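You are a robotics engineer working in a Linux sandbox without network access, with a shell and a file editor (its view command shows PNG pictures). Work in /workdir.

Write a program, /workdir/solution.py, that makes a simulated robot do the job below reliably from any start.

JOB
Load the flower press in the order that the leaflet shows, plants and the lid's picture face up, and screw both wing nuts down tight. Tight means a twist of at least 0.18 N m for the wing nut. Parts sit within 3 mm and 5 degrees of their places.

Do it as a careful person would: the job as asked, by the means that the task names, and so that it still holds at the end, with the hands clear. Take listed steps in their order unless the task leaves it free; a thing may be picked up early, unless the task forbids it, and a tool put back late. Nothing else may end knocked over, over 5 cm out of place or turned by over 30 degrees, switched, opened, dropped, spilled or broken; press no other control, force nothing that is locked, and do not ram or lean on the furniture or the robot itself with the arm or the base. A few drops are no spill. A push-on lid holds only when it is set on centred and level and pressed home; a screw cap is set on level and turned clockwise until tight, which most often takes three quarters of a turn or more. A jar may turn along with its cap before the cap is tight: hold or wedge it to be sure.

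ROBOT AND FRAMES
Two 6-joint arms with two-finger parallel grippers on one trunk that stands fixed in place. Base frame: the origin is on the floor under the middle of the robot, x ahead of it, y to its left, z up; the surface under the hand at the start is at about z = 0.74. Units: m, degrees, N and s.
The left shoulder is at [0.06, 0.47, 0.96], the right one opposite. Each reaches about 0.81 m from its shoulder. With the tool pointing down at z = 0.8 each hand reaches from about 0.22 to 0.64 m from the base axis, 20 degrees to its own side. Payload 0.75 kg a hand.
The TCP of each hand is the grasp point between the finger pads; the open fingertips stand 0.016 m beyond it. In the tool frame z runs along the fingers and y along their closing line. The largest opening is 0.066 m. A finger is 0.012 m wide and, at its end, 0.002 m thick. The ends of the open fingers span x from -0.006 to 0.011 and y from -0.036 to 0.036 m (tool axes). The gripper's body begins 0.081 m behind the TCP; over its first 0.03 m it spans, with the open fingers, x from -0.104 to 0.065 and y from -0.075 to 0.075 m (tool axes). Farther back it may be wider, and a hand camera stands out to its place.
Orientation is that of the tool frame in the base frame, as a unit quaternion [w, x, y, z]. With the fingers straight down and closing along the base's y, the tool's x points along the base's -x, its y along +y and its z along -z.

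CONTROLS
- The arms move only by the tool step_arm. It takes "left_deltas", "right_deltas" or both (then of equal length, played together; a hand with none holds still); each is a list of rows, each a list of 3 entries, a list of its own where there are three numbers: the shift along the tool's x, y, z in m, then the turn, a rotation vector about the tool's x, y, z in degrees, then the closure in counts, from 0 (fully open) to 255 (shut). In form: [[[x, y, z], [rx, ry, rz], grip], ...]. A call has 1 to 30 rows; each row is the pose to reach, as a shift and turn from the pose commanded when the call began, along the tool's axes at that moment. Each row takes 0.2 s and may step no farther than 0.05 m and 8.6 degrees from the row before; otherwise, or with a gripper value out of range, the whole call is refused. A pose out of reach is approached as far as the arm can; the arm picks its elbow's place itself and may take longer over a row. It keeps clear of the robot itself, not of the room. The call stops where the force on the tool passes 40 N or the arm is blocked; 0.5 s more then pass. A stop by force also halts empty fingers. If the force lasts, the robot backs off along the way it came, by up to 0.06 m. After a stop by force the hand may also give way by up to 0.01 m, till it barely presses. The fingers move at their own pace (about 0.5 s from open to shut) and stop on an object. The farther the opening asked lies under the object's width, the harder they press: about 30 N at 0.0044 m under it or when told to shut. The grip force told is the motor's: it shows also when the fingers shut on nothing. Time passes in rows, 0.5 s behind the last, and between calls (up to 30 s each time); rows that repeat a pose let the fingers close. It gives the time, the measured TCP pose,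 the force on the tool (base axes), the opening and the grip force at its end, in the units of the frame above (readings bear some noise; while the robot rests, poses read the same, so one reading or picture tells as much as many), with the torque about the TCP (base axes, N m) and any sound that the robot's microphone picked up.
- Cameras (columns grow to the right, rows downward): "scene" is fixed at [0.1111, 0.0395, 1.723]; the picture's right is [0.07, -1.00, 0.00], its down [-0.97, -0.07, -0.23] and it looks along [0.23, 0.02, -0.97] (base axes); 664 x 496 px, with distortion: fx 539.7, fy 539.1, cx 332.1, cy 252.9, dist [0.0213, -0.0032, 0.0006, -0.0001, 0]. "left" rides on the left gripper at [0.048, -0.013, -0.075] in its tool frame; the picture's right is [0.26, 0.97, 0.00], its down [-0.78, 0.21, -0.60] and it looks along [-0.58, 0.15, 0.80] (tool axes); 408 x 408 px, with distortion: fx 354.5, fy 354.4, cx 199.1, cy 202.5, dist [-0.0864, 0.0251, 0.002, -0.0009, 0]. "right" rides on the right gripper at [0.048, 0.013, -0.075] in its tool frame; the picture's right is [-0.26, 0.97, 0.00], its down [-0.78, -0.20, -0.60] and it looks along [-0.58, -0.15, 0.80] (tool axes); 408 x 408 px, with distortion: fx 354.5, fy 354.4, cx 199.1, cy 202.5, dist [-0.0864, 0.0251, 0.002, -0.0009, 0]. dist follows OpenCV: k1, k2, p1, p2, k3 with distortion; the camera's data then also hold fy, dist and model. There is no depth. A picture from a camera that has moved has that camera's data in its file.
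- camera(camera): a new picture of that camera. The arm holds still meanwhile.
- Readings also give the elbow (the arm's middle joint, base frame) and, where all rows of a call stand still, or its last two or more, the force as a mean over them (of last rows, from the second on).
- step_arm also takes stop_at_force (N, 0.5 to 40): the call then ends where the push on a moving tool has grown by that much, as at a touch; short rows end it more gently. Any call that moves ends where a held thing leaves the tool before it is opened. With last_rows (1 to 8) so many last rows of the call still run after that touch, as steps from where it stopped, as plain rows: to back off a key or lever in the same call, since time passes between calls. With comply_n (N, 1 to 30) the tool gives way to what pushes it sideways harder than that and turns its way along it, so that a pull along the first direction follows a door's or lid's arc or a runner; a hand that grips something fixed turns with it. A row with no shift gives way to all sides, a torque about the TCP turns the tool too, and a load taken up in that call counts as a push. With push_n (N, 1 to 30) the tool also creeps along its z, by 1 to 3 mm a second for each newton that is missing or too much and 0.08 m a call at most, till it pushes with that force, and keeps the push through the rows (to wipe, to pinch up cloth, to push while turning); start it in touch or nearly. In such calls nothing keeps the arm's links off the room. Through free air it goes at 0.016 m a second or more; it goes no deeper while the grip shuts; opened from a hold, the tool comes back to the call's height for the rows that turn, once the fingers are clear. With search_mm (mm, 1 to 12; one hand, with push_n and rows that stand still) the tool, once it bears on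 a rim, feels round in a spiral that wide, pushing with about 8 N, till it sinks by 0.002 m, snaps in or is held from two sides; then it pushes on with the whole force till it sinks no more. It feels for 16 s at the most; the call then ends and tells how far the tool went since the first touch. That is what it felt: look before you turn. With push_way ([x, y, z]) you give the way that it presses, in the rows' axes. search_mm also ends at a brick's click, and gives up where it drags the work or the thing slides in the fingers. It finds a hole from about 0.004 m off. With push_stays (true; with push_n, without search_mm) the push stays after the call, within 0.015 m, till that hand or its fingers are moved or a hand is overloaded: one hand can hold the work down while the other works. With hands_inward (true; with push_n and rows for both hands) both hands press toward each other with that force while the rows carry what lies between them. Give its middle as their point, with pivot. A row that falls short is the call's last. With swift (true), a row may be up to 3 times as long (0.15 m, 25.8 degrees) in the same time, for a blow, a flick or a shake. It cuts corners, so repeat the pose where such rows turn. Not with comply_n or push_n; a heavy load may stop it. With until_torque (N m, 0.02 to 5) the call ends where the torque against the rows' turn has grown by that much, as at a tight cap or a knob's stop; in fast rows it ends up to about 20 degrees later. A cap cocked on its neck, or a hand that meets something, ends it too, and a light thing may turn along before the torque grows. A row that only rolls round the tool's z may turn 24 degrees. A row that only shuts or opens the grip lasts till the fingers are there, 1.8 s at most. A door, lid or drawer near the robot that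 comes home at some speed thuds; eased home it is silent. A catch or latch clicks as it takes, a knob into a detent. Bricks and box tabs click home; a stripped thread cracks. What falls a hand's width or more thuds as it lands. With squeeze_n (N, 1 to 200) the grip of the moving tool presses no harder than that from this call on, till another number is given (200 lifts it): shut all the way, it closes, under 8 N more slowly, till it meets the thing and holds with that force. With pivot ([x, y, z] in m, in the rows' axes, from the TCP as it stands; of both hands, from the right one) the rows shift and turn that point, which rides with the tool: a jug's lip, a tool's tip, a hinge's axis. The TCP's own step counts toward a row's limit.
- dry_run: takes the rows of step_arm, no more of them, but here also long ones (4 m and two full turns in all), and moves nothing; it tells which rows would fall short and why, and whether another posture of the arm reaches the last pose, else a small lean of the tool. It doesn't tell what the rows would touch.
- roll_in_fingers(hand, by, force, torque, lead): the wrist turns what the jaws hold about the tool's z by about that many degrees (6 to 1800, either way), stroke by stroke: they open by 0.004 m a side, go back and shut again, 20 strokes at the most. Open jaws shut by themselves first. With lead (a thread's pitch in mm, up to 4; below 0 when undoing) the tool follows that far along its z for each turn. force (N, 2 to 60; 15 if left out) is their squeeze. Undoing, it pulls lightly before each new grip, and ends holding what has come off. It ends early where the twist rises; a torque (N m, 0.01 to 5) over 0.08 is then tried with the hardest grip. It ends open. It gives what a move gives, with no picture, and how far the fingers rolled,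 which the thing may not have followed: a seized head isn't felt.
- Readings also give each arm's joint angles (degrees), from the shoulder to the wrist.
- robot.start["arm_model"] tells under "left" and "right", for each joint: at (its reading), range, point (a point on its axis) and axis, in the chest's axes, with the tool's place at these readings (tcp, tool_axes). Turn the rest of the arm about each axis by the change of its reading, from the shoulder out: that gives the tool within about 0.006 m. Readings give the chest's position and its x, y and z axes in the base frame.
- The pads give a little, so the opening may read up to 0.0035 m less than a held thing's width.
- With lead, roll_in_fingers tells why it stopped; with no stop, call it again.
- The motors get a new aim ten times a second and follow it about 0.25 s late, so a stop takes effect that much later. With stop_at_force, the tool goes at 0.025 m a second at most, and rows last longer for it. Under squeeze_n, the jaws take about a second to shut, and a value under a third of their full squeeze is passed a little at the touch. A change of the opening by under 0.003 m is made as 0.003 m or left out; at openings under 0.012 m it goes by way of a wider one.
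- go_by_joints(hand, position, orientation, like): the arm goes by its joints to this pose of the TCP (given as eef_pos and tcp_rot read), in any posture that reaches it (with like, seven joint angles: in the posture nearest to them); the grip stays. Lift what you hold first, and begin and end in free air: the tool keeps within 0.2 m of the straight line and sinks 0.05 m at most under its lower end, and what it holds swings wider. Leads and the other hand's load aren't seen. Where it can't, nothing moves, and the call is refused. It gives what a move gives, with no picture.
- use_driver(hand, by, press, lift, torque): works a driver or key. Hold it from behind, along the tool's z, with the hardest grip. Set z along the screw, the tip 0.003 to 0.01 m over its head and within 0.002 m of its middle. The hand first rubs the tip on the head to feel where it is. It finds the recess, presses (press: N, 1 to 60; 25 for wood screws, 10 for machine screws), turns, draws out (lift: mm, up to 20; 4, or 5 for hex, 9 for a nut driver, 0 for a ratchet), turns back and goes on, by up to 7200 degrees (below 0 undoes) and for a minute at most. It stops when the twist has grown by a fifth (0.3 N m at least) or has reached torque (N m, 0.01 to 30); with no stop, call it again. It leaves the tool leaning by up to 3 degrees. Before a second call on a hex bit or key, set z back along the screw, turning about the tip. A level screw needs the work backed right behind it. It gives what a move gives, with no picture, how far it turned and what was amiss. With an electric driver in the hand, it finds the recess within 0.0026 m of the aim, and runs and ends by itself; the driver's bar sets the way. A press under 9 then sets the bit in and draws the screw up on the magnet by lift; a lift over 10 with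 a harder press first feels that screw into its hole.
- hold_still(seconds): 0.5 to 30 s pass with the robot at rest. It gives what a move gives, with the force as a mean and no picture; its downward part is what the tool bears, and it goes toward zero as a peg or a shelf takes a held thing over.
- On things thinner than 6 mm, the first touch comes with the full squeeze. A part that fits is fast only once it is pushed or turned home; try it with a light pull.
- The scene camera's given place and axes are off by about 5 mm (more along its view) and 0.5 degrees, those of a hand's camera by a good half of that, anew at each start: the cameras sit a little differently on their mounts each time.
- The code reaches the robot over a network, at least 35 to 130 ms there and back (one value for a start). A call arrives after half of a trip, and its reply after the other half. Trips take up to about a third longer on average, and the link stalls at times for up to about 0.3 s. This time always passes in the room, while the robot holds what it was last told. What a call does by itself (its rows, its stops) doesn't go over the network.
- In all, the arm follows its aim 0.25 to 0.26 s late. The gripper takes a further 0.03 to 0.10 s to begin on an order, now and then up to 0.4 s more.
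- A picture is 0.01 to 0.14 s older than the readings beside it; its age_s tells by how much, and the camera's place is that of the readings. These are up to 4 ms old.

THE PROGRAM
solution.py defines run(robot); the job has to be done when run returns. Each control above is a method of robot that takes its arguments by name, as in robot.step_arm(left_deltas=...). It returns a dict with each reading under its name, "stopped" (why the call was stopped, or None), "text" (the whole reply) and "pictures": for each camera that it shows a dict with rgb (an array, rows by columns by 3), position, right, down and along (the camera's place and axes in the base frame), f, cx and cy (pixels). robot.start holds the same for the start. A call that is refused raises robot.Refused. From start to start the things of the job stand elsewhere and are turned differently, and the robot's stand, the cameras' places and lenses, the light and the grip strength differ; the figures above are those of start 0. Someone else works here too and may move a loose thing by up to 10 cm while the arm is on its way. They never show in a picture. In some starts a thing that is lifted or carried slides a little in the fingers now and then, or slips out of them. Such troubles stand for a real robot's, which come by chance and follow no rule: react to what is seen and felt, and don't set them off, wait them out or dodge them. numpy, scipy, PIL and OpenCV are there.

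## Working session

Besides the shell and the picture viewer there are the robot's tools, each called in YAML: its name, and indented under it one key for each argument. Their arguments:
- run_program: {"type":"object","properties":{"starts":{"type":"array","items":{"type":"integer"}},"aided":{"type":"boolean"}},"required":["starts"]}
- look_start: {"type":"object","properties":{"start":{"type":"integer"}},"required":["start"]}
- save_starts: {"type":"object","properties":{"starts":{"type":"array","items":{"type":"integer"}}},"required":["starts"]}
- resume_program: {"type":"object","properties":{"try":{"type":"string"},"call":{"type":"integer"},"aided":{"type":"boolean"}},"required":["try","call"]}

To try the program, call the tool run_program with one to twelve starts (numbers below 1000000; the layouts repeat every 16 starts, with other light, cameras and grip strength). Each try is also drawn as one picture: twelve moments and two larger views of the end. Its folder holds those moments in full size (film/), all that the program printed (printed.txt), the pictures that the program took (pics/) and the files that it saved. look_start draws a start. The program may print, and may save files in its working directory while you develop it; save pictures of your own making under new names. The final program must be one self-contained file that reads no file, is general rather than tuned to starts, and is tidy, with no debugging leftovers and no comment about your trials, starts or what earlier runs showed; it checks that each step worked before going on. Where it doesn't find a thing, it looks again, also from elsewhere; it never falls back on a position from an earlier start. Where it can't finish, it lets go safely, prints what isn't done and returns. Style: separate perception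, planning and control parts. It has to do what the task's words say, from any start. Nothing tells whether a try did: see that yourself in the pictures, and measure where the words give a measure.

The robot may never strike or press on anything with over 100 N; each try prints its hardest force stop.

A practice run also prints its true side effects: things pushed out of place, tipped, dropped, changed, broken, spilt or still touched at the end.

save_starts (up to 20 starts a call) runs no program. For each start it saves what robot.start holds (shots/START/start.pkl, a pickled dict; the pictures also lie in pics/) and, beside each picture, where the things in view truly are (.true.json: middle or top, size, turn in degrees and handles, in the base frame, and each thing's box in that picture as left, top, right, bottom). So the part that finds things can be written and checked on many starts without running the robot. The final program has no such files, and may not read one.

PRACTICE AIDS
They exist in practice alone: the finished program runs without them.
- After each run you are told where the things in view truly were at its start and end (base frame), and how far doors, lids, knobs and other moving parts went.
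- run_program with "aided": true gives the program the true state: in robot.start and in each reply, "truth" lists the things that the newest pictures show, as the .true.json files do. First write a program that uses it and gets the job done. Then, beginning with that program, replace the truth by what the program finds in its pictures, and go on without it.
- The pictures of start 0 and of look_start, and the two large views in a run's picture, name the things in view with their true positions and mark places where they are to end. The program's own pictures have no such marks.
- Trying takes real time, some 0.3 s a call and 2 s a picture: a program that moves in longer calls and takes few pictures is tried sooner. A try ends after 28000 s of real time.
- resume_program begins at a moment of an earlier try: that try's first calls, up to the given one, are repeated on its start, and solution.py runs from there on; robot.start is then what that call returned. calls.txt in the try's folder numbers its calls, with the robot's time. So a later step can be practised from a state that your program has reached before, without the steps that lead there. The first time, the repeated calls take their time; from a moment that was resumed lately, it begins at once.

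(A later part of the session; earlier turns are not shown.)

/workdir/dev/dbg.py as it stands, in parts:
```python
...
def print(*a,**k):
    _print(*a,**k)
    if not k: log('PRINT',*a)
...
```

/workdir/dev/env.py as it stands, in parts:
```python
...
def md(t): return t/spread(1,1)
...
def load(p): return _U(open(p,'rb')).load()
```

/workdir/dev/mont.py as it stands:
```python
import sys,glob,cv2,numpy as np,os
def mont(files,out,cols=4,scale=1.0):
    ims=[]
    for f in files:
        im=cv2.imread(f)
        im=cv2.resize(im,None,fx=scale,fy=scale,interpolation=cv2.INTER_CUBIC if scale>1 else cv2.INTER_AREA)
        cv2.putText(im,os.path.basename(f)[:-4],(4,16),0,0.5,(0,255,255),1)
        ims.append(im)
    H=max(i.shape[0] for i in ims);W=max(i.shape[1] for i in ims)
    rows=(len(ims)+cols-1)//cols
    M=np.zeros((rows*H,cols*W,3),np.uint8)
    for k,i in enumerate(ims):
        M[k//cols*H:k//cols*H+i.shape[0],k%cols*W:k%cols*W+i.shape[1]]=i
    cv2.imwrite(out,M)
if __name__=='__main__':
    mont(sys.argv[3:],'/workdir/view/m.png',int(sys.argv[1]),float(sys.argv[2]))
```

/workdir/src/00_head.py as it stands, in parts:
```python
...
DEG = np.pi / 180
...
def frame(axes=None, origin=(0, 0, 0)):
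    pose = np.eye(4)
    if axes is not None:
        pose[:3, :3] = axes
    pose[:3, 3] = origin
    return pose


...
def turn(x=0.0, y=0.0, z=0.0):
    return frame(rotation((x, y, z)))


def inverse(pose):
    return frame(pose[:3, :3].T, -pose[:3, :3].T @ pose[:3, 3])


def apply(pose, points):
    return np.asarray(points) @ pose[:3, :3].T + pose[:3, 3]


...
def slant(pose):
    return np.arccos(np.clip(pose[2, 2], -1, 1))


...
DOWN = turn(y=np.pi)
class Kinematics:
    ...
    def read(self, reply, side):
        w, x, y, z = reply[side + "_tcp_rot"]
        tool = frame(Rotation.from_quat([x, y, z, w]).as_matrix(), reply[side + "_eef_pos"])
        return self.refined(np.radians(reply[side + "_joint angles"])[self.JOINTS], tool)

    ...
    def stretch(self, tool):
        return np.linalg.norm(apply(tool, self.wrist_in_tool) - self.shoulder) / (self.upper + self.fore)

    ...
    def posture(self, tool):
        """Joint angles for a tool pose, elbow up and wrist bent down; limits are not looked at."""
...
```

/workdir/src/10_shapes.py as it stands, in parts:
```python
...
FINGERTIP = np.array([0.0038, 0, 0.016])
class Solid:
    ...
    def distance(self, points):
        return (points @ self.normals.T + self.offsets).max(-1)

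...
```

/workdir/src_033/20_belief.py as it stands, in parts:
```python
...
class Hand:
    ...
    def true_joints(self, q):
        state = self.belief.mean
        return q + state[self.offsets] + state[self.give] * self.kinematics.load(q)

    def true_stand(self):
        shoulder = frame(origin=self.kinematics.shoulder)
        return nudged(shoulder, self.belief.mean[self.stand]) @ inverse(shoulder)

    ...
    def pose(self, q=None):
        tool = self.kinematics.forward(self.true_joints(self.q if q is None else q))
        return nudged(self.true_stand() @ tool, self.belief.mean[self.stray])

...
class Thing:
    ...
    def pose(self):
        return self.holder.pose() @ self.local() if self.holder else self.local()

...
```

```bash
cd /workdir; grep -v " twist " runs/041_start24/log.txt | tail -32 | sed 's/| board.*//' | cut -c1-200
```

```text
 767 1769  turn tw 0.12 roll -25.0 gap 14.0 F [-0.5, -0.7, 6.5] g25 z785.4  base [521. 144. 769.] y-85.0 | g nut [515. 220. 796.] y149.0 
 768 1770  turn tw 0.04 roll -29.1 gap 14.0 F [1.2, -0.3, 9.4] g25 z785.3  base [521. 144. 769.] y-85.0 | g nut [515. 220. 796.] y145.0 
 769 1771  turn tw 0.05 roll -33.2 gap 14.0 F [2.1, -1.3, 10.9] g25 z785.3  base [521. 144. 769.] y-85.0 | g nut [515. 220. 796.] y141.0 
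 770 1773  turn tw 0.10 roll -37.2 gap 14.0 F [0.4, -0.5, 11.8] g25 z785.4  base [521. 144. 769.] y-85.0 | g nut [515. 220. 796.] y137.0 
 771 1774  turn tw 0.06 roll -41.0 gap 14.0 F [1.6, -1.7, 10.4] g25 z785.3  base [521. 144. 769.] y-85.0 | g nut [515. 220. 796.] y133.0 
 772 1775  turn tw 0.09 roll -45.1 gap 14.0 F [1.5, -1.0, 11.6] g25 z785.2  base [521. 144. 769.] y-85.0 | g nut [515. 220. 796.] y129.0 
 773 1776  turn tw 0.05 roll -49.1 gap 14.0 F [-0.3, -0.7, 10.6] g25 z785.2  base [521. 144. 769.] y-85.0 | g nut [515. 220. 796.] y125.0 
 774 1778  turn tw 0.07 roll -53.0 gap 14.0 F [1.5, -1.4, 11.3] g24 z785.3  base [521. 144. 769.] y-86.0 | g nut [515. 220. 796.] y121.0 
 775 1779  turn tw 0.11 roll -56.8 gap 14.0 F [0.6, -0.6, 8.6] g25 z785.4  base [521. 144. 769.] y-86.0 | g nut [515. 220. 796.] y117.0 
 776 1780  turn tw 0.03 roll -61.2 gap 14.0 F [1.2, -0.4, 11.1] g25 z785.3  base [521. 144. 769.] y-86.0 | g nut [515. 220. 796.] y113.0 
 777 1781  turn tw 0.11 roll -65.2 gap 14.0 F [0.9, -1.3, 11.2] g25 z785.3  base [521. 144. 769.] y-86.0 | g nut [515. 220. 796.] y109.0 
 778 1782  turn tw 0.11 roll -69.2 gap 14.0 F [0.5, -0.8, 10.7] g25 z785.2  base [521. 144. 769.] y-86.0 | g nut [515. 220. 796.] y105.0 
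 779 1784  turn tw 0.13 roll -73.2 gap 14.0 F [0.3, -0.4, 10.2] g25 z785.2  base [521. 144. 769.] y-86.0 | g nut [515. 220. 796.] y101.0 
 780 1785  turn tw 0.06 roll -77.2 gap 14.0 F [1.4, -1.6, 10.9] g25 z785.2  base [521. 144. 769.] y-86.0 | g nut [515. 220. 796.] y97.0 
 781 1786  turn tw 0.35 roll -80.9 gap 14.0 F [0.3, -0.7, 11.6] g25 z785.2  base [521. 144. 769.] y-86.0 | g nut [515. 220. 796.] y96.0 
 782 1787  turn tw 0.36 roll -84.7 gap 14.0 F [-0.6, -1.2, 8.4] g25 z785.1  base [516. 143. 769.] y-89.0 | g nut [515. 219. 796.] y93.0 
 783 1788  turn tw 0.37 roll -88.4 gap 14.0 F [0.6, -2.6, 10.9] g25 z784.9  base [511. 143. 769.] y-93.0 | g nut [514. 219. 796.] y89.0 
 784 1790  turn tw 0.42 roll -92.9 gap 14.0 F [0.1, -2.6, 12.7] g24 z785.3  base [504. 142. 769.] y-97.0 | g nut [513. 218. 796.] y85.0 
 785 1791  turn tw 0.36 roll -96.6 gap 14.0 F [1.2, -1.4, 11.1] g25 z785.0  base [499. 143. 769.] y-101.0 | g nut [513. 218. 796.] y81.0 
 786 1792  turn tw 0.30 roll -101.5 gap 14.0 F [0.1, -1.9, 11.3] g25 z785.0  base [492. 145. 769.] y-106.0 | g nut [513. 218. 796.] y76.0 
 787 1793  turn tw 0.30 roll -105.3 gap 14.4 F [0.0, -1.1, 11.2] g25 z785.0  base [487. 146. 769.] y-109.0 | g nut [512. 218. 796.] y73.0 
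 788 1794  turn tw 0.34 roll -109.6 gap 14.4 F [-0.5, -0.8, 11.0] g25 z785.0  base [482. 148. 769.] y-114.0 | g nut [512. 217. 796.] y68.0 
 789 1796  turn tw 0.35 roll -113.4 gap 14.4 F [-0.3, -2.1, 11.9] g25 z784.9  base [478. 150. 769.] y-117.0 | g nut [512. 217. 796.] y65.0 
 790 1797  turn tw 0.31 roll -117.9 gap 14.4 F [-0.5, -1.9, 12.1] g25 z784.9  base [472. 152. 769.] y-122.0 | g nut [512. 217. 796.] y60.0 
 791 1798  turn tw 0.38 roll -122.0 gap 14.4 F [-0.9, -1.7, 12.1] g25 z785.0  base [468. 155. 769.] y-126.0 | g nut [512. 217. 796.] y56.0 
 792 1799  turn tw 0.31 roll -125.6 gap 14.4 F [-0.7, -1.0, 12.8] g25 z784.9  base [464. 158. 769.] y-129.0 | g nut [512. 217. 796.] y53.0 
 793 1801  unpush tw 0.13 roll -126.2 gap 14.0 F [-0.4, -0.2, -0.2] g25 z785.8  base [464. 159. 769.] y-130.0 | g nut [513. 217. 796.] y52.0 
 794 1801  pic left FAILED
 795 1803  open tw 0.03 roll -126.3 gap 32.0 F [-2.2, -0.3, 0.1] g0 z786.1  base [464. 160. 769.] y-130.0 | g nut [512. 218. 796.] y53.0 
 797 1805  pic left 0.76 151 | nut 61/101
 798 1805  pic scene 0.91 510 | nut 61/102
 798 1805  [{'name': 'flower press base', 'centre': [0.464, 0.16, 0.769], 'size': [0.2, 0.064, 0.046], 'yaw': -130.0, 'tilt': 0, 'foot_top_z': [0.746, 0.792]}, {'name': 'corrugated card', 'centre': [0
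```

```bash
cd /workdir; awk '$1>=1036 && $1<=1052' runs/040_start18/moves.txt | cut -c1-150; awk '$1>=745 && $1<=757' runs/040_start18/moves.txt | cut -c1-150; cat dev/env.py; cd runs/040_start18;  python3 ../../dev/mont.py 3 0.8 $(ls v07[45]*.jpg | tail -6)
```

```text
1036 r n5 q [ 42.8  48.4  59.6  -2.9  70.7 132.9] cmd-q [ 0.3  0.5 -0.3 -0.3 -0.1  0. ] F [-2.3, -1.9, 0.4] gap 38.9 
1037 r n11 q [ 43.3  48.4  61.2  -2.9  69.4 133.2] cmd-q [-0.2  0.6 -0.8 -0.3  0.1 -0.2] F [-3.9, -2.7, 0.3] gap 38.9 
1038 r n11 q [ 42.8  48.6  60.4  -2.9  70.1 132.6] cmd-q [-0.2  0.6 -0.7 -0.3 -0.1 -0.1] F [-2.8, -3.1, 0.4] gap 38.9 
1041 r n4 q [ 42.7  49.5  59.6  -2.9  69.9 132.6] cmd-q [-0.2  0.6 -0.5 -0.3 -0.2 -0.1] F [-3.9, -3.5, 2.5] gap 38.9 
1044 l n24 q [  5.8 -18.2 120.7  21.4  82.2   8.1] cmd-q [-0.4  0.6 -0.7 -0.9  0.9 -0.7] F [2.0, -0.4, 0.6] gap 66.0 
1045 l n11 q [ -0.  -39.4 135.5   0.4  84.3   0.7] cmd-q [-0.4  1.9 -1.2 -1.   0.4 -0.8] F [1.2, -0.1, 0.6] gap 66.0 
1046 l n3 q [ -0.1 -39.4 135.5   0.4  84.3   0.7] cmd-q [-0.3  1.9 -1.2 -1.   0.4 -0.8] F [1.5, 0.1, 0.7] gap 66.0 
1047 l n8 q [ -0.2 -38.9 126.5   0.4  93.8   0.9] cmd-q [-0.3  2.3 -2.2 -0.8  0.7 -0.8] F [-1.7, -0.9, -1.3] gap 66.0 
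1048 l n3 q [ -0.2 -38.9 126.4   0.4  93.8   0.9] cmd-q [-0.3  2.3 -2.2 -0.8  0.7 -0.8] F [-1.8, -0.2, -1.9] gap 66.0 
1049 r n8 q [ 42.7  46.8  56.4  -2.7  76.5 132.2] cmd-q [ 0.2 -1.5 -1.  -0.2  0.4 -0.1] F [0.7, 1.1, -3.5] gap 38.9 
1050 r n24 q [45.9 39.8 72.7 -2.6 66.7 59.2] cmd-q [  2.1  -4.3   8.6  -0.   -4.8 -43.5] F [-0.3, 0.1, -0.8] gap 0.0 stopped in row 18 (right hand): t
1051 r n24 q [ 50.   32.8  94.7  -2.4  50.5 -39.9] cmd-q [ 0.3 -0.7  0.2  0.3 -0.2 -0.7] F [1.9, 1.8, -2.3] gap 0.0 
1052 r n14 q [ 51.8  31.9 101.2  -2.5  44.9 -79.1] cmd-q [ 0.4 -0.7  0.6  0.  -0.3 -0.5] F [1.8, 1.3, -1.1] gap 0.0 
745 r n3 q [  45.6   32.8  106.4  -12.    23.4 -154.3] cmd-q [-0.1  0.6  0.6 -0.5 -0.9  0.6] F [-1.9, -2.0, 5.1] gap 49.7 
746 r n2 q [  45.6   32.9  106.4  -12.4   23.2 -154. ] cmd-q [-0.1  0.7  0.2 -0.2 -0.7  0.3] F [-1.9, -1.5, 3.9] gap 49.8 
747 r n2 q [  45.6   32.9  106.4  -12.4   23.1 -154. ] cmd-q [ 0.1  0.8  0.5  0.3 -0.2 -0.3] F [0.3, -0.2, 5.1] gap 49.9 
748 r n2 q [  45.6   32.9  106.4  -12.4   23.  -154. ] cmd-q [ 0.1  0.8  0.4  0.5 -0.  -0.3] F [-0.1, -1.3, 10.6] gap 49.9 
750 r n3 q [  45.3   32.9  106.4  -12.4   23.2 -153.9] cmd-q [ 0.4  0.8  0.4  0.6 -0.2 -0.4] F [-0.7, -1.3, 8.6] gap 38.8 
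752 r n7 q [  45.3   27.   106.    -9.7   29.7 -156.4] cmd-q [ 0.1 -0.9 -0.4 -0.2 -0.2 -0.1] F [-0.7, 0.0, -1.2] gap 38.6 
754 r n24 q [ 50.   19.  108.8 -15.9  47.6 -93.5] cmd-q [ 0.2  0.6 -0.4 -0.2 -0.1  0.5] F [-1.9, -2.4, -0.3] gap 38.6 
755 r n24 q [ 64.   32.5  97.8 -35.   76.7  69.9] cmd-q [ 0.3  0.2 -0.1  0.  -0.2  0.4] F [-0.2, -1.7, 0.6] gap 38.6 
756 r n24 q [ 69.9  48.   80.2 -43.6  91.4 139.3] cmd-q [-0.3  0.4 -0.3  0.  -0.1 -0. ] F [0.4, -1.1, 0.4] gap 0.0 stopped in row 24 (right hand): the
757 l n3 q [ -1.7 -38.7 135.    0.3  83.5  -1.2] cmd-q [ 1.4  0.2 -0.6 -1.3  0.4  1.5] F [-0.7, 0.2, 0.1] gap 65.9 
import glob,pickle,sys,time,os
import numpy as np
for f in sorted(glob.glob('/workdir/src/*.py')): exec(compile(open(f).read(),f,'exec'))
np.set_printoptions(precision=2,suppress=True,linewidth=220)
KIND={'corrugated card':'card','pansy blotter':'pansy','fern blotter':'fern','flower press lid':'lid'}
def things_of(t): return t['things'] if isinstance(t,dict) else t
def data(s): return pickle.load(open(glob.glob(f'/workdir/runs/011_start{s}/data.pkl')[0],'rb'))
STARTS=[0,1,2,4,5,6,8,9,13,14,15,40]
def draw(view,fit=None,sc=2,box=None):
    im=cv2.resize((255*(view.image[:,:,::-1]/255)**.75).astype(np.uint8),None,fx=sc,fy=sc,interpolation=cv2.INTER_CUBIC)
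    for e in (fit.edges if fit else []):
        if not len(e.points): continue
        u=view.project(apply(e.thing.pose(),e.points));ok=e.found&(abs(e.misses(view.camera.pose(),e.thing.pose()))<1)
        for q,o in zip(u,ok): cv2.circle(im,tuple(np.round(((q+.5)*sc-.5)*16).astype(int)),14,(255,255,0) if o else (255,0,255),-1,cv2.LINE_AA,4)
    return im
def sheet(ims,cols,out='/workdir/view/m.png'):
    H=max(i.shape[0] for i in ims);W=max(i.shape[1] for i in ims);M=np.zeros(((len(ims)+cols-1)//cols*H,cols*W,3),np.uint8)
    for k,i in enumerate(ims): M[k//cols*H:k//cols*H+i.shape[0],k%cols*W:k%cols*W+i.shape[1]]=i
    cv2.imwrite(out,M)
def md(t): return t/spread(1,1)
class _U(pickle.Unpickler):
    def persistent_load(self,k): return eval(k,globals())
def load(p): return _U(open(p,'rb')).load()
```

View /workdir/view/m.png

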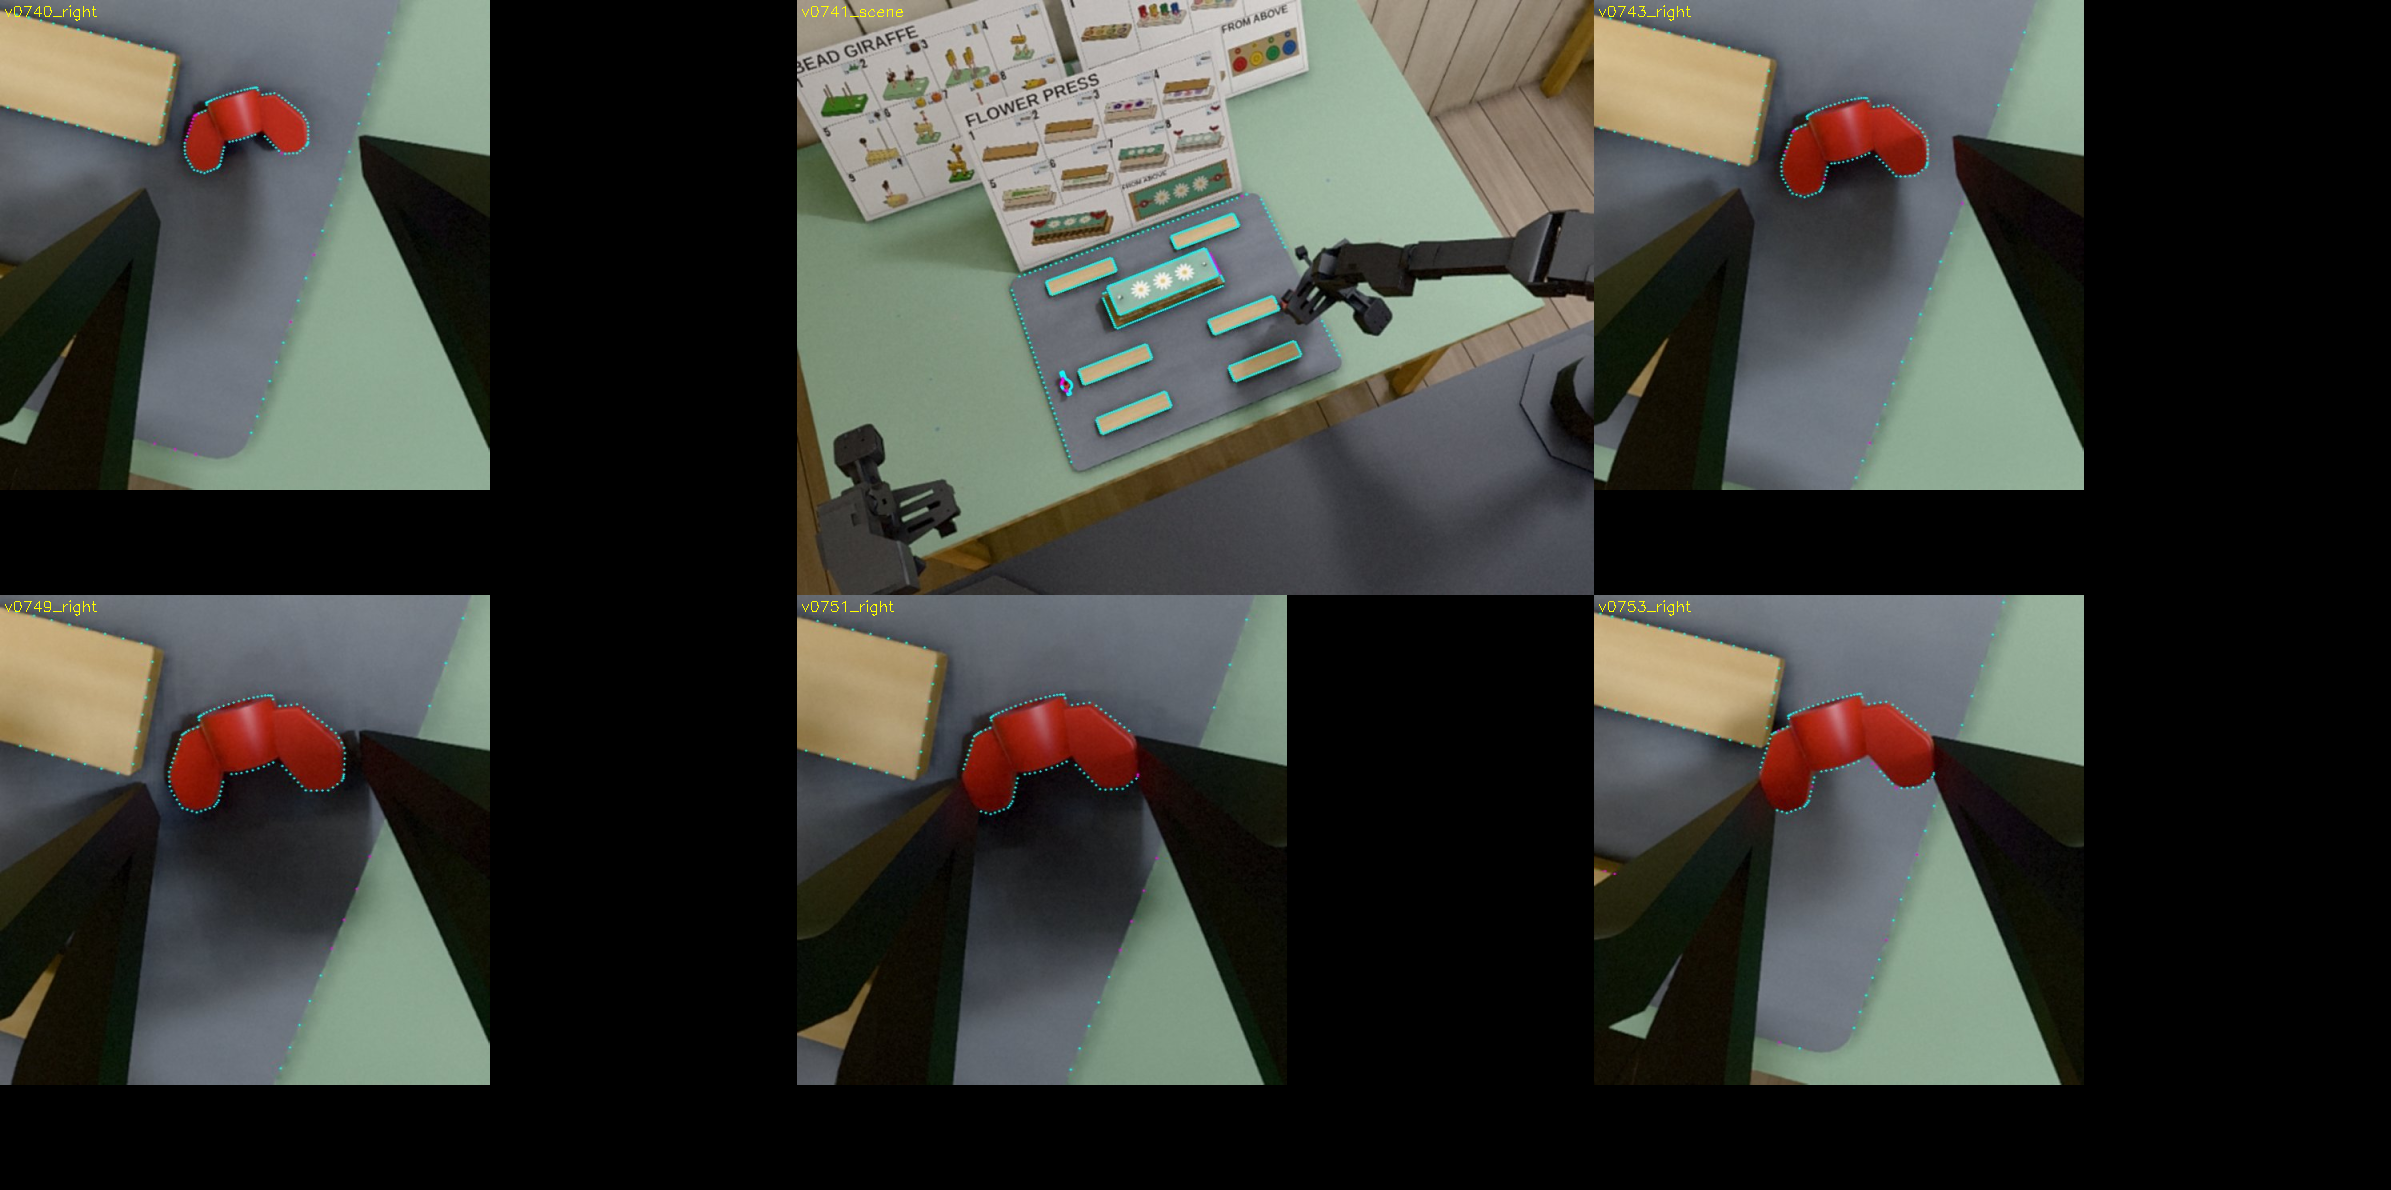

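```bash
cd /workdir; export OMP_NUM_THREADS=1; ls runs/040_start18/s10*; cat > /tmp/a.py <<'EOF'
exec(open('/workdir/dev/env.py').read())
sc,A,rest,n=load('/workdir/runs/040_start18/survey1055.pkl')
h=sc.hands['right'];K=h.kinematics
print(K.upper,K.fore,K.big_zero/DEG,K.limits/DEG,K.wrist_in_tool)
print('off',sc.belief.mean[h.offsets]/DEG,'give',sc.belief.mean[h.give]/DEG,'stand',md(sc.belief.mean[h.stand]))
h.q=np.array([42.7,49.5,59.6,-2.9,69.9,132.6])*DEG
st=h.pose();print(st, slant(st@DOWN)/DEG,h.distance(apply(st,FINGERTIP)),h.true_joints(h.q)/DEG)
p=apply(st,FINGERTIP)
for a in range(0,230,20):
    t=frame(origin=p)@turn(z=-a*DEG)@frame(origin=-p)@st
    q=h.posture(t,-1);print(a,None if q is None else q/DEG,K.stretch(inverse(h.true_stand())@t))
EOF
python3 /tmp/a.py
```

```text
runs/040_start18/s1011.pkl
0.3058036461522329 0.29998924980738895 [ -0.01 -11.22  11.23] [[-172. -103.    5. -172. -102. -172.]
 [ 172.   69.  175.  172.  123.  172.]] [-0.   0.  -0.2]
off [-0.2  -0.07  0.02  1.99  0.67 -1.22] give [ 0.    0.02 -0.02  0.12 -0.1   0.  ] stand [ -1.67 -10.18   0.21   0.13  -0.08  -0.  ]
[[-0.02  1.    0.02  0.47]
 [ 1.    0.02 -0.01 -0.11]
 [-0.01  0.02 -1.    0.81]
 [ 0.    0.    0.    1.  ]] 0.935128470247048 0.554232980465236 [ 42.5   49.58  59.57  -0.9   70.57 131.38]
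0 [ 42.71  49.5   59.6   -2.9   69.9  132.61] 0.9123433953762107
20 [ 42.85  49.58  59.44  -3.    70.28 152.78] 0.9129083417535001
40 [ 42.97  49.77  59.08  -2.98  70.78 172.89] 0.9142052207650272
60 [  43.05   50.04   58.55   -2.85   71.33 -167.07] 0.9160749448891737
80 [  43.09   50.37   57.91   -2.62   71.88 -147.11] 0.918289300453888
100 [  43.08   50.71   57.24   -2.32   72.35 -127.21] 0.9205797414823417
120 [  43.02   51.03   56.62   -1.99   72.7  -107.37] 0.9226704504686611
140 [ 42.92  51.28  56.14  -1.67  72.87 -87.57] 0.9243113790741172
160 [ 42.79  51.43  55.84  -1.39  72.86 -67.78] 0.9253074091103952
180 [ 42.65  51.47  55.77  -1.18  72.64 -47.98] 0.9255405891236042
200 [ 42.51  51.38  55.93  -1.08  72.27 -28.16] 0.9249833580982599
220 [42.39 51.19 56.32 -1.09 71.76 -8.28] 0.9237016117382416
```

```bash
cd /workdir; export OMP_NUM_THREADS=1; cat dev/sv.py; cat dev/p1.py; ls runs/040_start*/survey*_views.pkl
```

```text
exec(open('/workdir/dev/env.py').read())
KIND.update({'wing nut':'nut','flower press base':'base'})
def replay(path):
    sc,*_=load(path);V=pickle.load(open(path.replace('.pkl','_views.pkl'),'rb'));sights=[];T={}
    for v in V:
        for s,h in sc.hands.items(): h.moved_to(v['q'][s],v['gap'][s])
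        view=View(v['pic'],sc.cameras[v['cam']])
        for t in v['truth'] or []: T[(t['name'],tuple(np.round(t['centre'],2)))]=t
        if not sc.board:
            if sc.find_kit(view): sc.find_resting_plates(sc.sight(view))
            continue
        if sc.register(view) or not sc.vague(view.camera): sights.append(sc.sight(view))
    return sc,sights,list(T.values())
def report(sc,T):
    b=[t for t in T if t['name']=='flower press board'];off=np.r_[np.array(b[0]['centre'][:2])-sc.board.pose()[:2,3],0] if b else 0;out=[];used=[]
    for p in [sc.base]+[p for p in sc.pieces if p not in sc.stack]:
        c=apply(p.pose(),NUT.middle if p.kind=='nut' else (0,0,.011) if p.kind=='base' else (0,0,-p.shape.thickness/2))+off
        C=[t for t in T if KIND.get(t['name'])==p.kind]
        if not C: out.append(p.kind+'?');continue
        t=min(C,key=lambda t:np.linalg.norm(t['centre']-c));e=(c-t['centre'])/MM;y=wrapped(heading(p.pose())-t['yaw']*DEG,np.pi)/DEG
        bad=np.abs(e).max()>(5 if p.kind=='nut' else 2.6) or (p.kind!='nut' and (abs(y)>2 or abs(slant(p.pose())/DEG-t['tilt'])>2.5))
        out.append(('**%s%s y%.0f t%.0f/%d**'%(p.kind,e.round().astype(int),y,slant(p.pose())/DEG,t['tilt'])) if bad else p.kind)
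    want=list(LEAFLET_ORDER[len(sc.stack):])
    for p in sc.loose(*PLATES): want.remove(p.kind)
    return 'stack %d '%len(sc.stack)+' '.join(out)+(' MISSING %s'%want if want else '')
_f=Scene._fit_to
def _ft(self,sights,things):
    r=_f(self,sights,things)
    if os.environ.get("V"): print("   ",[t.kind for t in things],(things[0].pose()[:3,3]*1000).round() if things else "","%.2f"%r)
    return r
Scene._fit_to=_ft
if __name__=='__main__':
    for path in sys.argv[1:]:
        t0=time.time();sc,sights,T=replay(path);t1=time.time()
        r=sc.find_press(sights)
        if len(sc.stack)<6: sc.find_plates(sights)
        t2=time.time();sc.find_nuts(sights)
        print(path[-28:-4],r,report(sc,T),'%.0f+%.0f+%.0fs'%(t1-t0,t2-t1,time.time()-t2),flush=True)
exec(open('/workdir/dev/n1.py').read().split("if __name__")[0])
def true_pose(t,kind,hint=None):
    sh=PLATES[kind];P=shift(*t['centre'])@turn(z=t['yaw']*DEG)
    return P@shift(z=sh.thickness/2)
def full(s,err=(0,0,0)):
    if s in (5,8):
        exec(open('/workdir/dev/sv.py').read().split('_f=Scene')[0],globals());sc,si,T=replay('/workdir/runs/033_start%d/survey0000.pkl'%s);sc.find_plates(si);sc.find_nuts(si)
        for h in sc.hands.values(): h.kinematics.limits[:,1]+=np.array([-2,2])*DEG
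        return sc
    sc,T=layout(s)
    for t in T:
        k=KIND.get(t['name'])
        if k in PLATES:
            P=true_pose(t,k)
            if t['tilt']>3:
                P=shift(*t['centre'])@turn(z=t['yaw']*DEG)@TILT.get((s,k),turn(y=-t['tilt']*DEG))@shift(z=PLATES[k].thickness/2)
            sc._add(k,P,spread(1,1))
        if t['name']=='wing nut':
            c=np.array(t['centre']);sc._add('nut',resting_on(np.r_[c[:2],floor(sc.slabs(sc.pieces),c[None])[0]],turn(z=t['yaw']*DEG)@turn(x=t['tilt']*DEG)),spread(1,1))
    for h in sc.hands.values(): sc.belief.mean[h.stand[:3]]=err
    return sc
TILT={}
def gs(sc,g,p):
    h=sc.hands[g.side];e=lambda P:(h.posture(P@g.tool,-1)[2])/DEG
    return '%s l%.0f x%.0f d%.0f e%.0f/%.0f c%.1f'%(g.side[0],slant(g.tool@DOWN)/DEG,apply(g.tool,FINGERTIP)[0]/MM,-apply(g.tool,FINGERTIP)[2]/MM,e(p),e(g.goal),g.cost)
class Fake(Job):
    def __init__(self,sc): self.scene=sc;self.out=[];self.examined=set()
    def load(self,g,p):
        self.out.append('%s[%s]'%(p.kind,gs(self.scene,g,p.pose())));p.put(g.goal,spread(1,1));assert self.scene.seat(p)
    def take(self,p,g): self.out.append('aside %s[%s]->%s'%(p.kind,gs(self.scene,g,p.pose()) if p.kind!='nut' else '',((inverse(self.scene.kit())@g.goal)[:3,3]/MM).round().astype(int)))
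    def set_down(self,p,g): p.put(g.goal,spread(1,1))
    def survey(self,*a):
        sc=self.scene
        if len(sc.loose(*PLATES))+len(sc.stack)<6: sc._add('fern',sc.kit()@REST_PLACES[4]@shift(z=.002),spread(1,1))
        for p in sc.loose('fern','pansy'):
            if slant(p.pose())>.05 and not intruders(sc,p.shape,p.pose()): p.put(shift(*p.pose()[:2,3],.757)@turn(z=heading(p.pose())),spread(1,1))
    def examine(self,n): pass
def sim(sc):
    j=Fake(sc);t0=time.time()
    try:
        for _ in range(16):
            if len(sc.stack)<6: j.step_plates()
    except Trouble as e: j.out.append('!!! %s'%e)
    return ' '.join(j.out)+' %.0fs'%(time.time()-t0)
if __name__=='__main__':
    for s in map(int,sys.argv[1:]): print(s,sim(full(s)),flush=True)
runs/040_start17/survey0000_views.pkl
runs/040_start17/survey0249_views.pkl
runs/040_start17/survey0402_views.pkl
runs/040_start17/survey0591_views.pkl
runs/040_start17/survey0654_views.pkl
runs/040_start17/survey0731_views.pkl
runs/040_start17/survey0913_views.pkl
runs/040_start17/survey0941_views.pkl
runs/040_start17/survey0969_views.pkl
runs/040_start17/survey0996_views.pkl
runs/040_start17/survey1024_views.pkl
runs/040_start18/survey0000_views.pkl
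runs/040_start18/survey0246_views.pkl
runs/040_start18/survey0294_views.pkl
runs/040_start18/survey0342_views.pkl
runs/040_start18/survey0393_views.pkl
runs/040_start18/survey0438_views.pkl
runs/040_start18/survey0484_views.pkl
runs/040_start18/survey0615_views.pkl
runs/040_start18/survey0675_views.pkl
runs/040_start18/survey0762_views.pkl
runs/040_start18/survey1055_views.pkl
runs/040_start18/survey1083_views.pkl
runs/040_start18/survey1110_views.pkl
runs/040_start18/survey1137_views.pkl
runs/040_start18/survey1164_views.pkl
runs/040_start20/survey0000_views.pkl
runs/040_start20/survey0086_views.pkl
runs/040_start20/survey0134_views.pkl
runs/040_start20/survey0180_views.pkl
runs/040_start20/survey0228_views.pkl
runs/040_start20/survey0273_views.pkl
runs/040_start20/survey0319_views.pkl
runs/040_start20/survey0456_views.pkl
runs/040_start20/survey0486_views.pkl
runs/040_start20/survey0513_views.pkl
runs/040_start20/survey0540_views.pkl
runs/040_start20/survey0567_views.pkl
runs/040_start24/survey0000_views.pkl
runs/040_start24/survey0071_views.pkl
runs/040_start24/survey0119_views.pkl
runs/040_start24/survey0328_views.pkl
runs/040_start24/survey0681_views.pkl
runs/040_start24/survey0774_views.pkl
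```

```bash
cd /workdir; wc -l src/*.py; cat src/00_head.py
```

```text
   210 src/00_head.py
   268 src/10_shapes.py
   367 src/20_belief.py
   202 src/30_find.py
   305 src/40_scene.py
   138 src/50_plan.py
   111 src/55_plan_plates.py
   237 src/57_plan_nuts.py
   206 src/70_control.py
   214 src/80_skills.py
   263 src/90_job.py
  2521 total
"""Load the flower press as its leaflet shows and screw both wing nuts tight.

Parts of this file: geometry, the known shapes, perception, planning, control, and the job itself.
Lengths are in metres and angles in radians, unless a name or a comment says otherwise.
"""
import copy
import functools
import heapq
import itertools

import cv2
import numpy as np
from scipy.spatial import ConvexHull
from scipy.spatial.transform import Rotation

MM = 0.001
DEG = np.pi / 180
SIDES = ("left", "right")
OTHER = {"left": "right", "right": "left"}
UP = np.array([0.0, 0.0, 1.0])


class Trouble(Exception):
    """A step did not work out."""


class Stopped(Trouble):
    """A move was ended early by the robot."""


# ======================================================================================================
# Geometry: a pose is a 4 x 4 matrix; a twist is a shift and a turn about the pose's own origin
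# ======================================================================================================

def unit(v):
    return v / (np.linalg.norm(v, axis=-1, keepdims=True) + 1e-12)


def rotation(v):
    """Rotation matrix of a rotation vector."""
    x, y, z = v
    angle = (x * x + y * y + z * z) ** 0.5 + 1e-12
    k = np.array([[0, -z, y], [z, 0, -x], [-y, x, 0]]) / angle
    return np.eye(3) + np.sin(angle) * k + (1 - np.cos(angle)) * k @ k


def rotation_vector(matrix):
    return Rotation.from_matrix(matrix).as_rotvec()


def frame(axes=None, origin=(0, 0, 0)):
    pose = np.eye(4)
    if axes is not None:
        pose[:3, :3] = axes
    pose[:3, 3] = origin
    return pose


def shift(x=0.0, y=0.0, z=0.0):
    return frame(origin=(x, y, z))


def turn(x=0.0, y=0.0, z=0.0):
    return frame(rotation((x, y, z)))


def inverse(pose):
    return frame(pose[:3, :3].T, -pose[:3, :3].T @ pose[:3, 3])


def apply(pose, points):
    return np.asarray(points) @ pose[:3, :3].T + pose[:3, 3]


def nudged(pose, twist):
    return frame(rotation(twist[3:]) @ pose[:3, :3], pose[:3, 3] + twist[:3])


def twist_to(goal, pose):
    return np.r_[goal[:3, 3] - pose[:3, 3], rotation_vector(goal[:3, :3] @ pose[:3, :3].T)]


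def twists_from(pose, poses):
    return np.c_[poses[:, :3, 3] - pose[:3, 3], Rotation.from_matrix(poses[:, :3, :3] @ pose[:3, :3].T).as_rotvec()]


def raised(pose, height):
    return shift(z=height) @ pose


def heading(pose):
    return np.arctan2(pose[1, 0], pose[0, 0])


def slant(pose):
    return np.arccos(np.clip(pose[2, 2], -1, 1))


def wrapped(angle, period=2 * np.pi):
    return (angle + period / 2) % period - period / 2


def angle_about(axis, start, end):
    """The turn about a unit axis that brings one direction nearest to another."""
    return np.arctan2(axis @ np.cross(start, end), start @ end - (axis @ start) * (axis @ end))


def squared_up(matrix):
    u, _, vt = np.linalg.svd(matrix)
    return u @ vt


def spread(lengths, angles):
    """Standard deviations of a twist, from millimetres and degrees."""
    return np.r_[np.broadcast_to(lengths, 3) * MM, np.broadcast_to(angles, 3) * DEG]


DOWN = turn(y=np.pi)


class Kinematics:
    """One arm as its motors read it: waist, shoulder, elbow, forearm roll, wrist pitch, wrist roll."""

    JOINTS = [0, 1, 3, 4, 5, 6]

    def __init__(self, model, chest):
        self.zero = np.radians(model["at"])[self.JOINTS]
        self.limits = np.radians(model["range"])[self.JOINTS].T + np.outer([1, -1], [3, 1, 3, 3, 3, 3]) * DEG
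        self.axes = unit(np.array(model["axis"])[self.JOINTS])
        self.points = np.array(model["point"])[self.JOINTS] + chest
        self.tool = frame(squared_up(np.transpose(model["tool_axes"])), np.add(model["tcp"], chest))
        self.shoulder, elbow, wrist = self.points[[1, 2, 4]]
        self.upper, self.fore = np.linalg.norm(elbow - self.shoulder), np.linalg.norm(wrist - elbow)
        self.wrist_in_tool = apply(inverse(self.tool), wrist)
        self.big_zero = self.zero[:3] - self._big_joints(wrist)

    def chain(self, q):
        """The tool's pose, and a point on each joint's axis with that axis."""
        axes, origin = np.eye(3), np.zeros(3)
        points, directions = [], []
        for axis, point, angle in zip(self.axes, self.points, q - self.zero):
            points.append(axes @ point + origin)
            directions.append(axes @ axis)
            axes = axes @ rotation(axis * angle)
            origin = points[-1] - axes @ point
        return frame(axes, origin) @ self.tool, np.array(points), np.array(directions)

    def forward(self, q):
        return self.chain(q)[0]

    def jacobian(self, q):
        tool, points, axes = self.chain(q)
        return np.c_[np.cross(axes, tool[:3, 3] - points), axes].T

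    def refined(self, q, tool):
        """Joint angles that agree both with rounded angles and with a rounded tool pose."""
        weight = 1 / spread(0.05, 0.05)
        jacobian = self.jacobian(q) * weight[:, None]
        miss = twist_to(tool, self.forward(q)) * weight
        return q + np.linalg.solve(jacobian.T @ jacobian + np.eye(6) / (0.05 * DEG) ** 2, jacobian.T @ miss)

    def read(self, reply, side):
        w, x, y, z = reply[side + "_tcp_rot"]
        tool = frame(Rotation.from_quat([x, y, z, w]).as_matrix(), reply[side + "_eef_pos"])
        return self.refined(np.radians(reply[side + "_joint angles"])[self.JOINTS], tool)

    def load(self, q):
        """Rough torque of the arm's own weight on each joint, in N m."""
        tool, points, axes = self.chain(q)
        centres = np.array([(points[1] + points[2]) / 2, points[3], apply(tool, (-0.01, 0, -0.11))])
        weights = np.array([[0, 0, 0], [8, 7, 8], [0, 7, 8], [0, 0, 8], [0, 0, 8], [0, 0, 8]])
        levers = weights @ centres - weights.sum(1)[:, None] * points
        return axes[:, 1] * levers[:, 0] - axes[:, 0] * levers[:, 1]

    def stretch(self, tool):
        return np.linalg.norm(apply(tool, self.wrist_in_tool) - self.shoulder) / (self.upper + self.fore)

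    def _big_joints(self, wrist):
        x, y, z = wrist - self.shoulder
        cosine = (x * x + y * y + z * z - self.upper ** 2 - self.fore ** 2) / (2 * self.upper * self.fore)
        bend = np.arccos(np.clip(cosine, -1, 1))
        lean = np.arctan2(np.hypot(x, y), z) - np.arctan2(self.fore * np.sin(bend),
                                                          self.upper + self.fore * np.cos(bend))
        return np.array([self.axes[0, 2] * np.arctan2(y, x), lean, bend])

    def posture(self, tool):
        """Joint angles for a tool pose, elbow up and wrist bent down; limits are not looked at."""
        q = self.zero.copy()
        q[:3] = self.big_zero + self._big_joints(apply(tool, self.wrist_in_tool))
        rest = tool[:3, :3] @ self.tool[:3, :3].T
        for axis, angle in zip(self.axes[:3], q - self.zero):
            rest = rotation(-axis * angle) @ rest
        roll, pitch, spin = self.axes[3:]
        bend = angle_about(pitch, roll, spin)
        by_pitch = np.sign(bend) * np.arccos(np.clip(roll @ rest @ spin, -1, 1)) - bend
        by_roll = angle_about(roll, rotation(pitch * by_pitch) @ spin, rest @ spin)
        rest = rotation(-pitch * by_pitch) @ rotation(-roll * by_roll) @ rest
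        q[3:] = wrapped(q[3:] + [by_roll, by_pitch, angle_about(spin, pitch, rest @ pitch)])
        return q

    def strain(self, q):
        """How awkward a posture is: a nearly straight arm is unsteady, and a wrist near its limits is short of room."""
        return (35 * DEG / (q[2] - self.big_zero[2])) ** 2 + (20 * DEG / q[4]) ** 2 + (q[5] / (150 * DEG)) ** 4

    def comfortable(self, q, margin=0.0):
        """Whether a posture keeps clear of the joints' limits, of full stretch and of a straight wrist."""
        room = margin * DEG * np.array([2, 1, 5, 5, 5, 8])
        inside = np.all(q > self.limits[0] + room) and np.all(q < self.limits[1] - room)
        bent = q[2] - self.big_zero[2] > 16 * DEG + room[2] and q[4] > 12 * DEG + room[4]
        return bool(inside and bent and abs(q[3]) < 125 * DEG - room[3])
```

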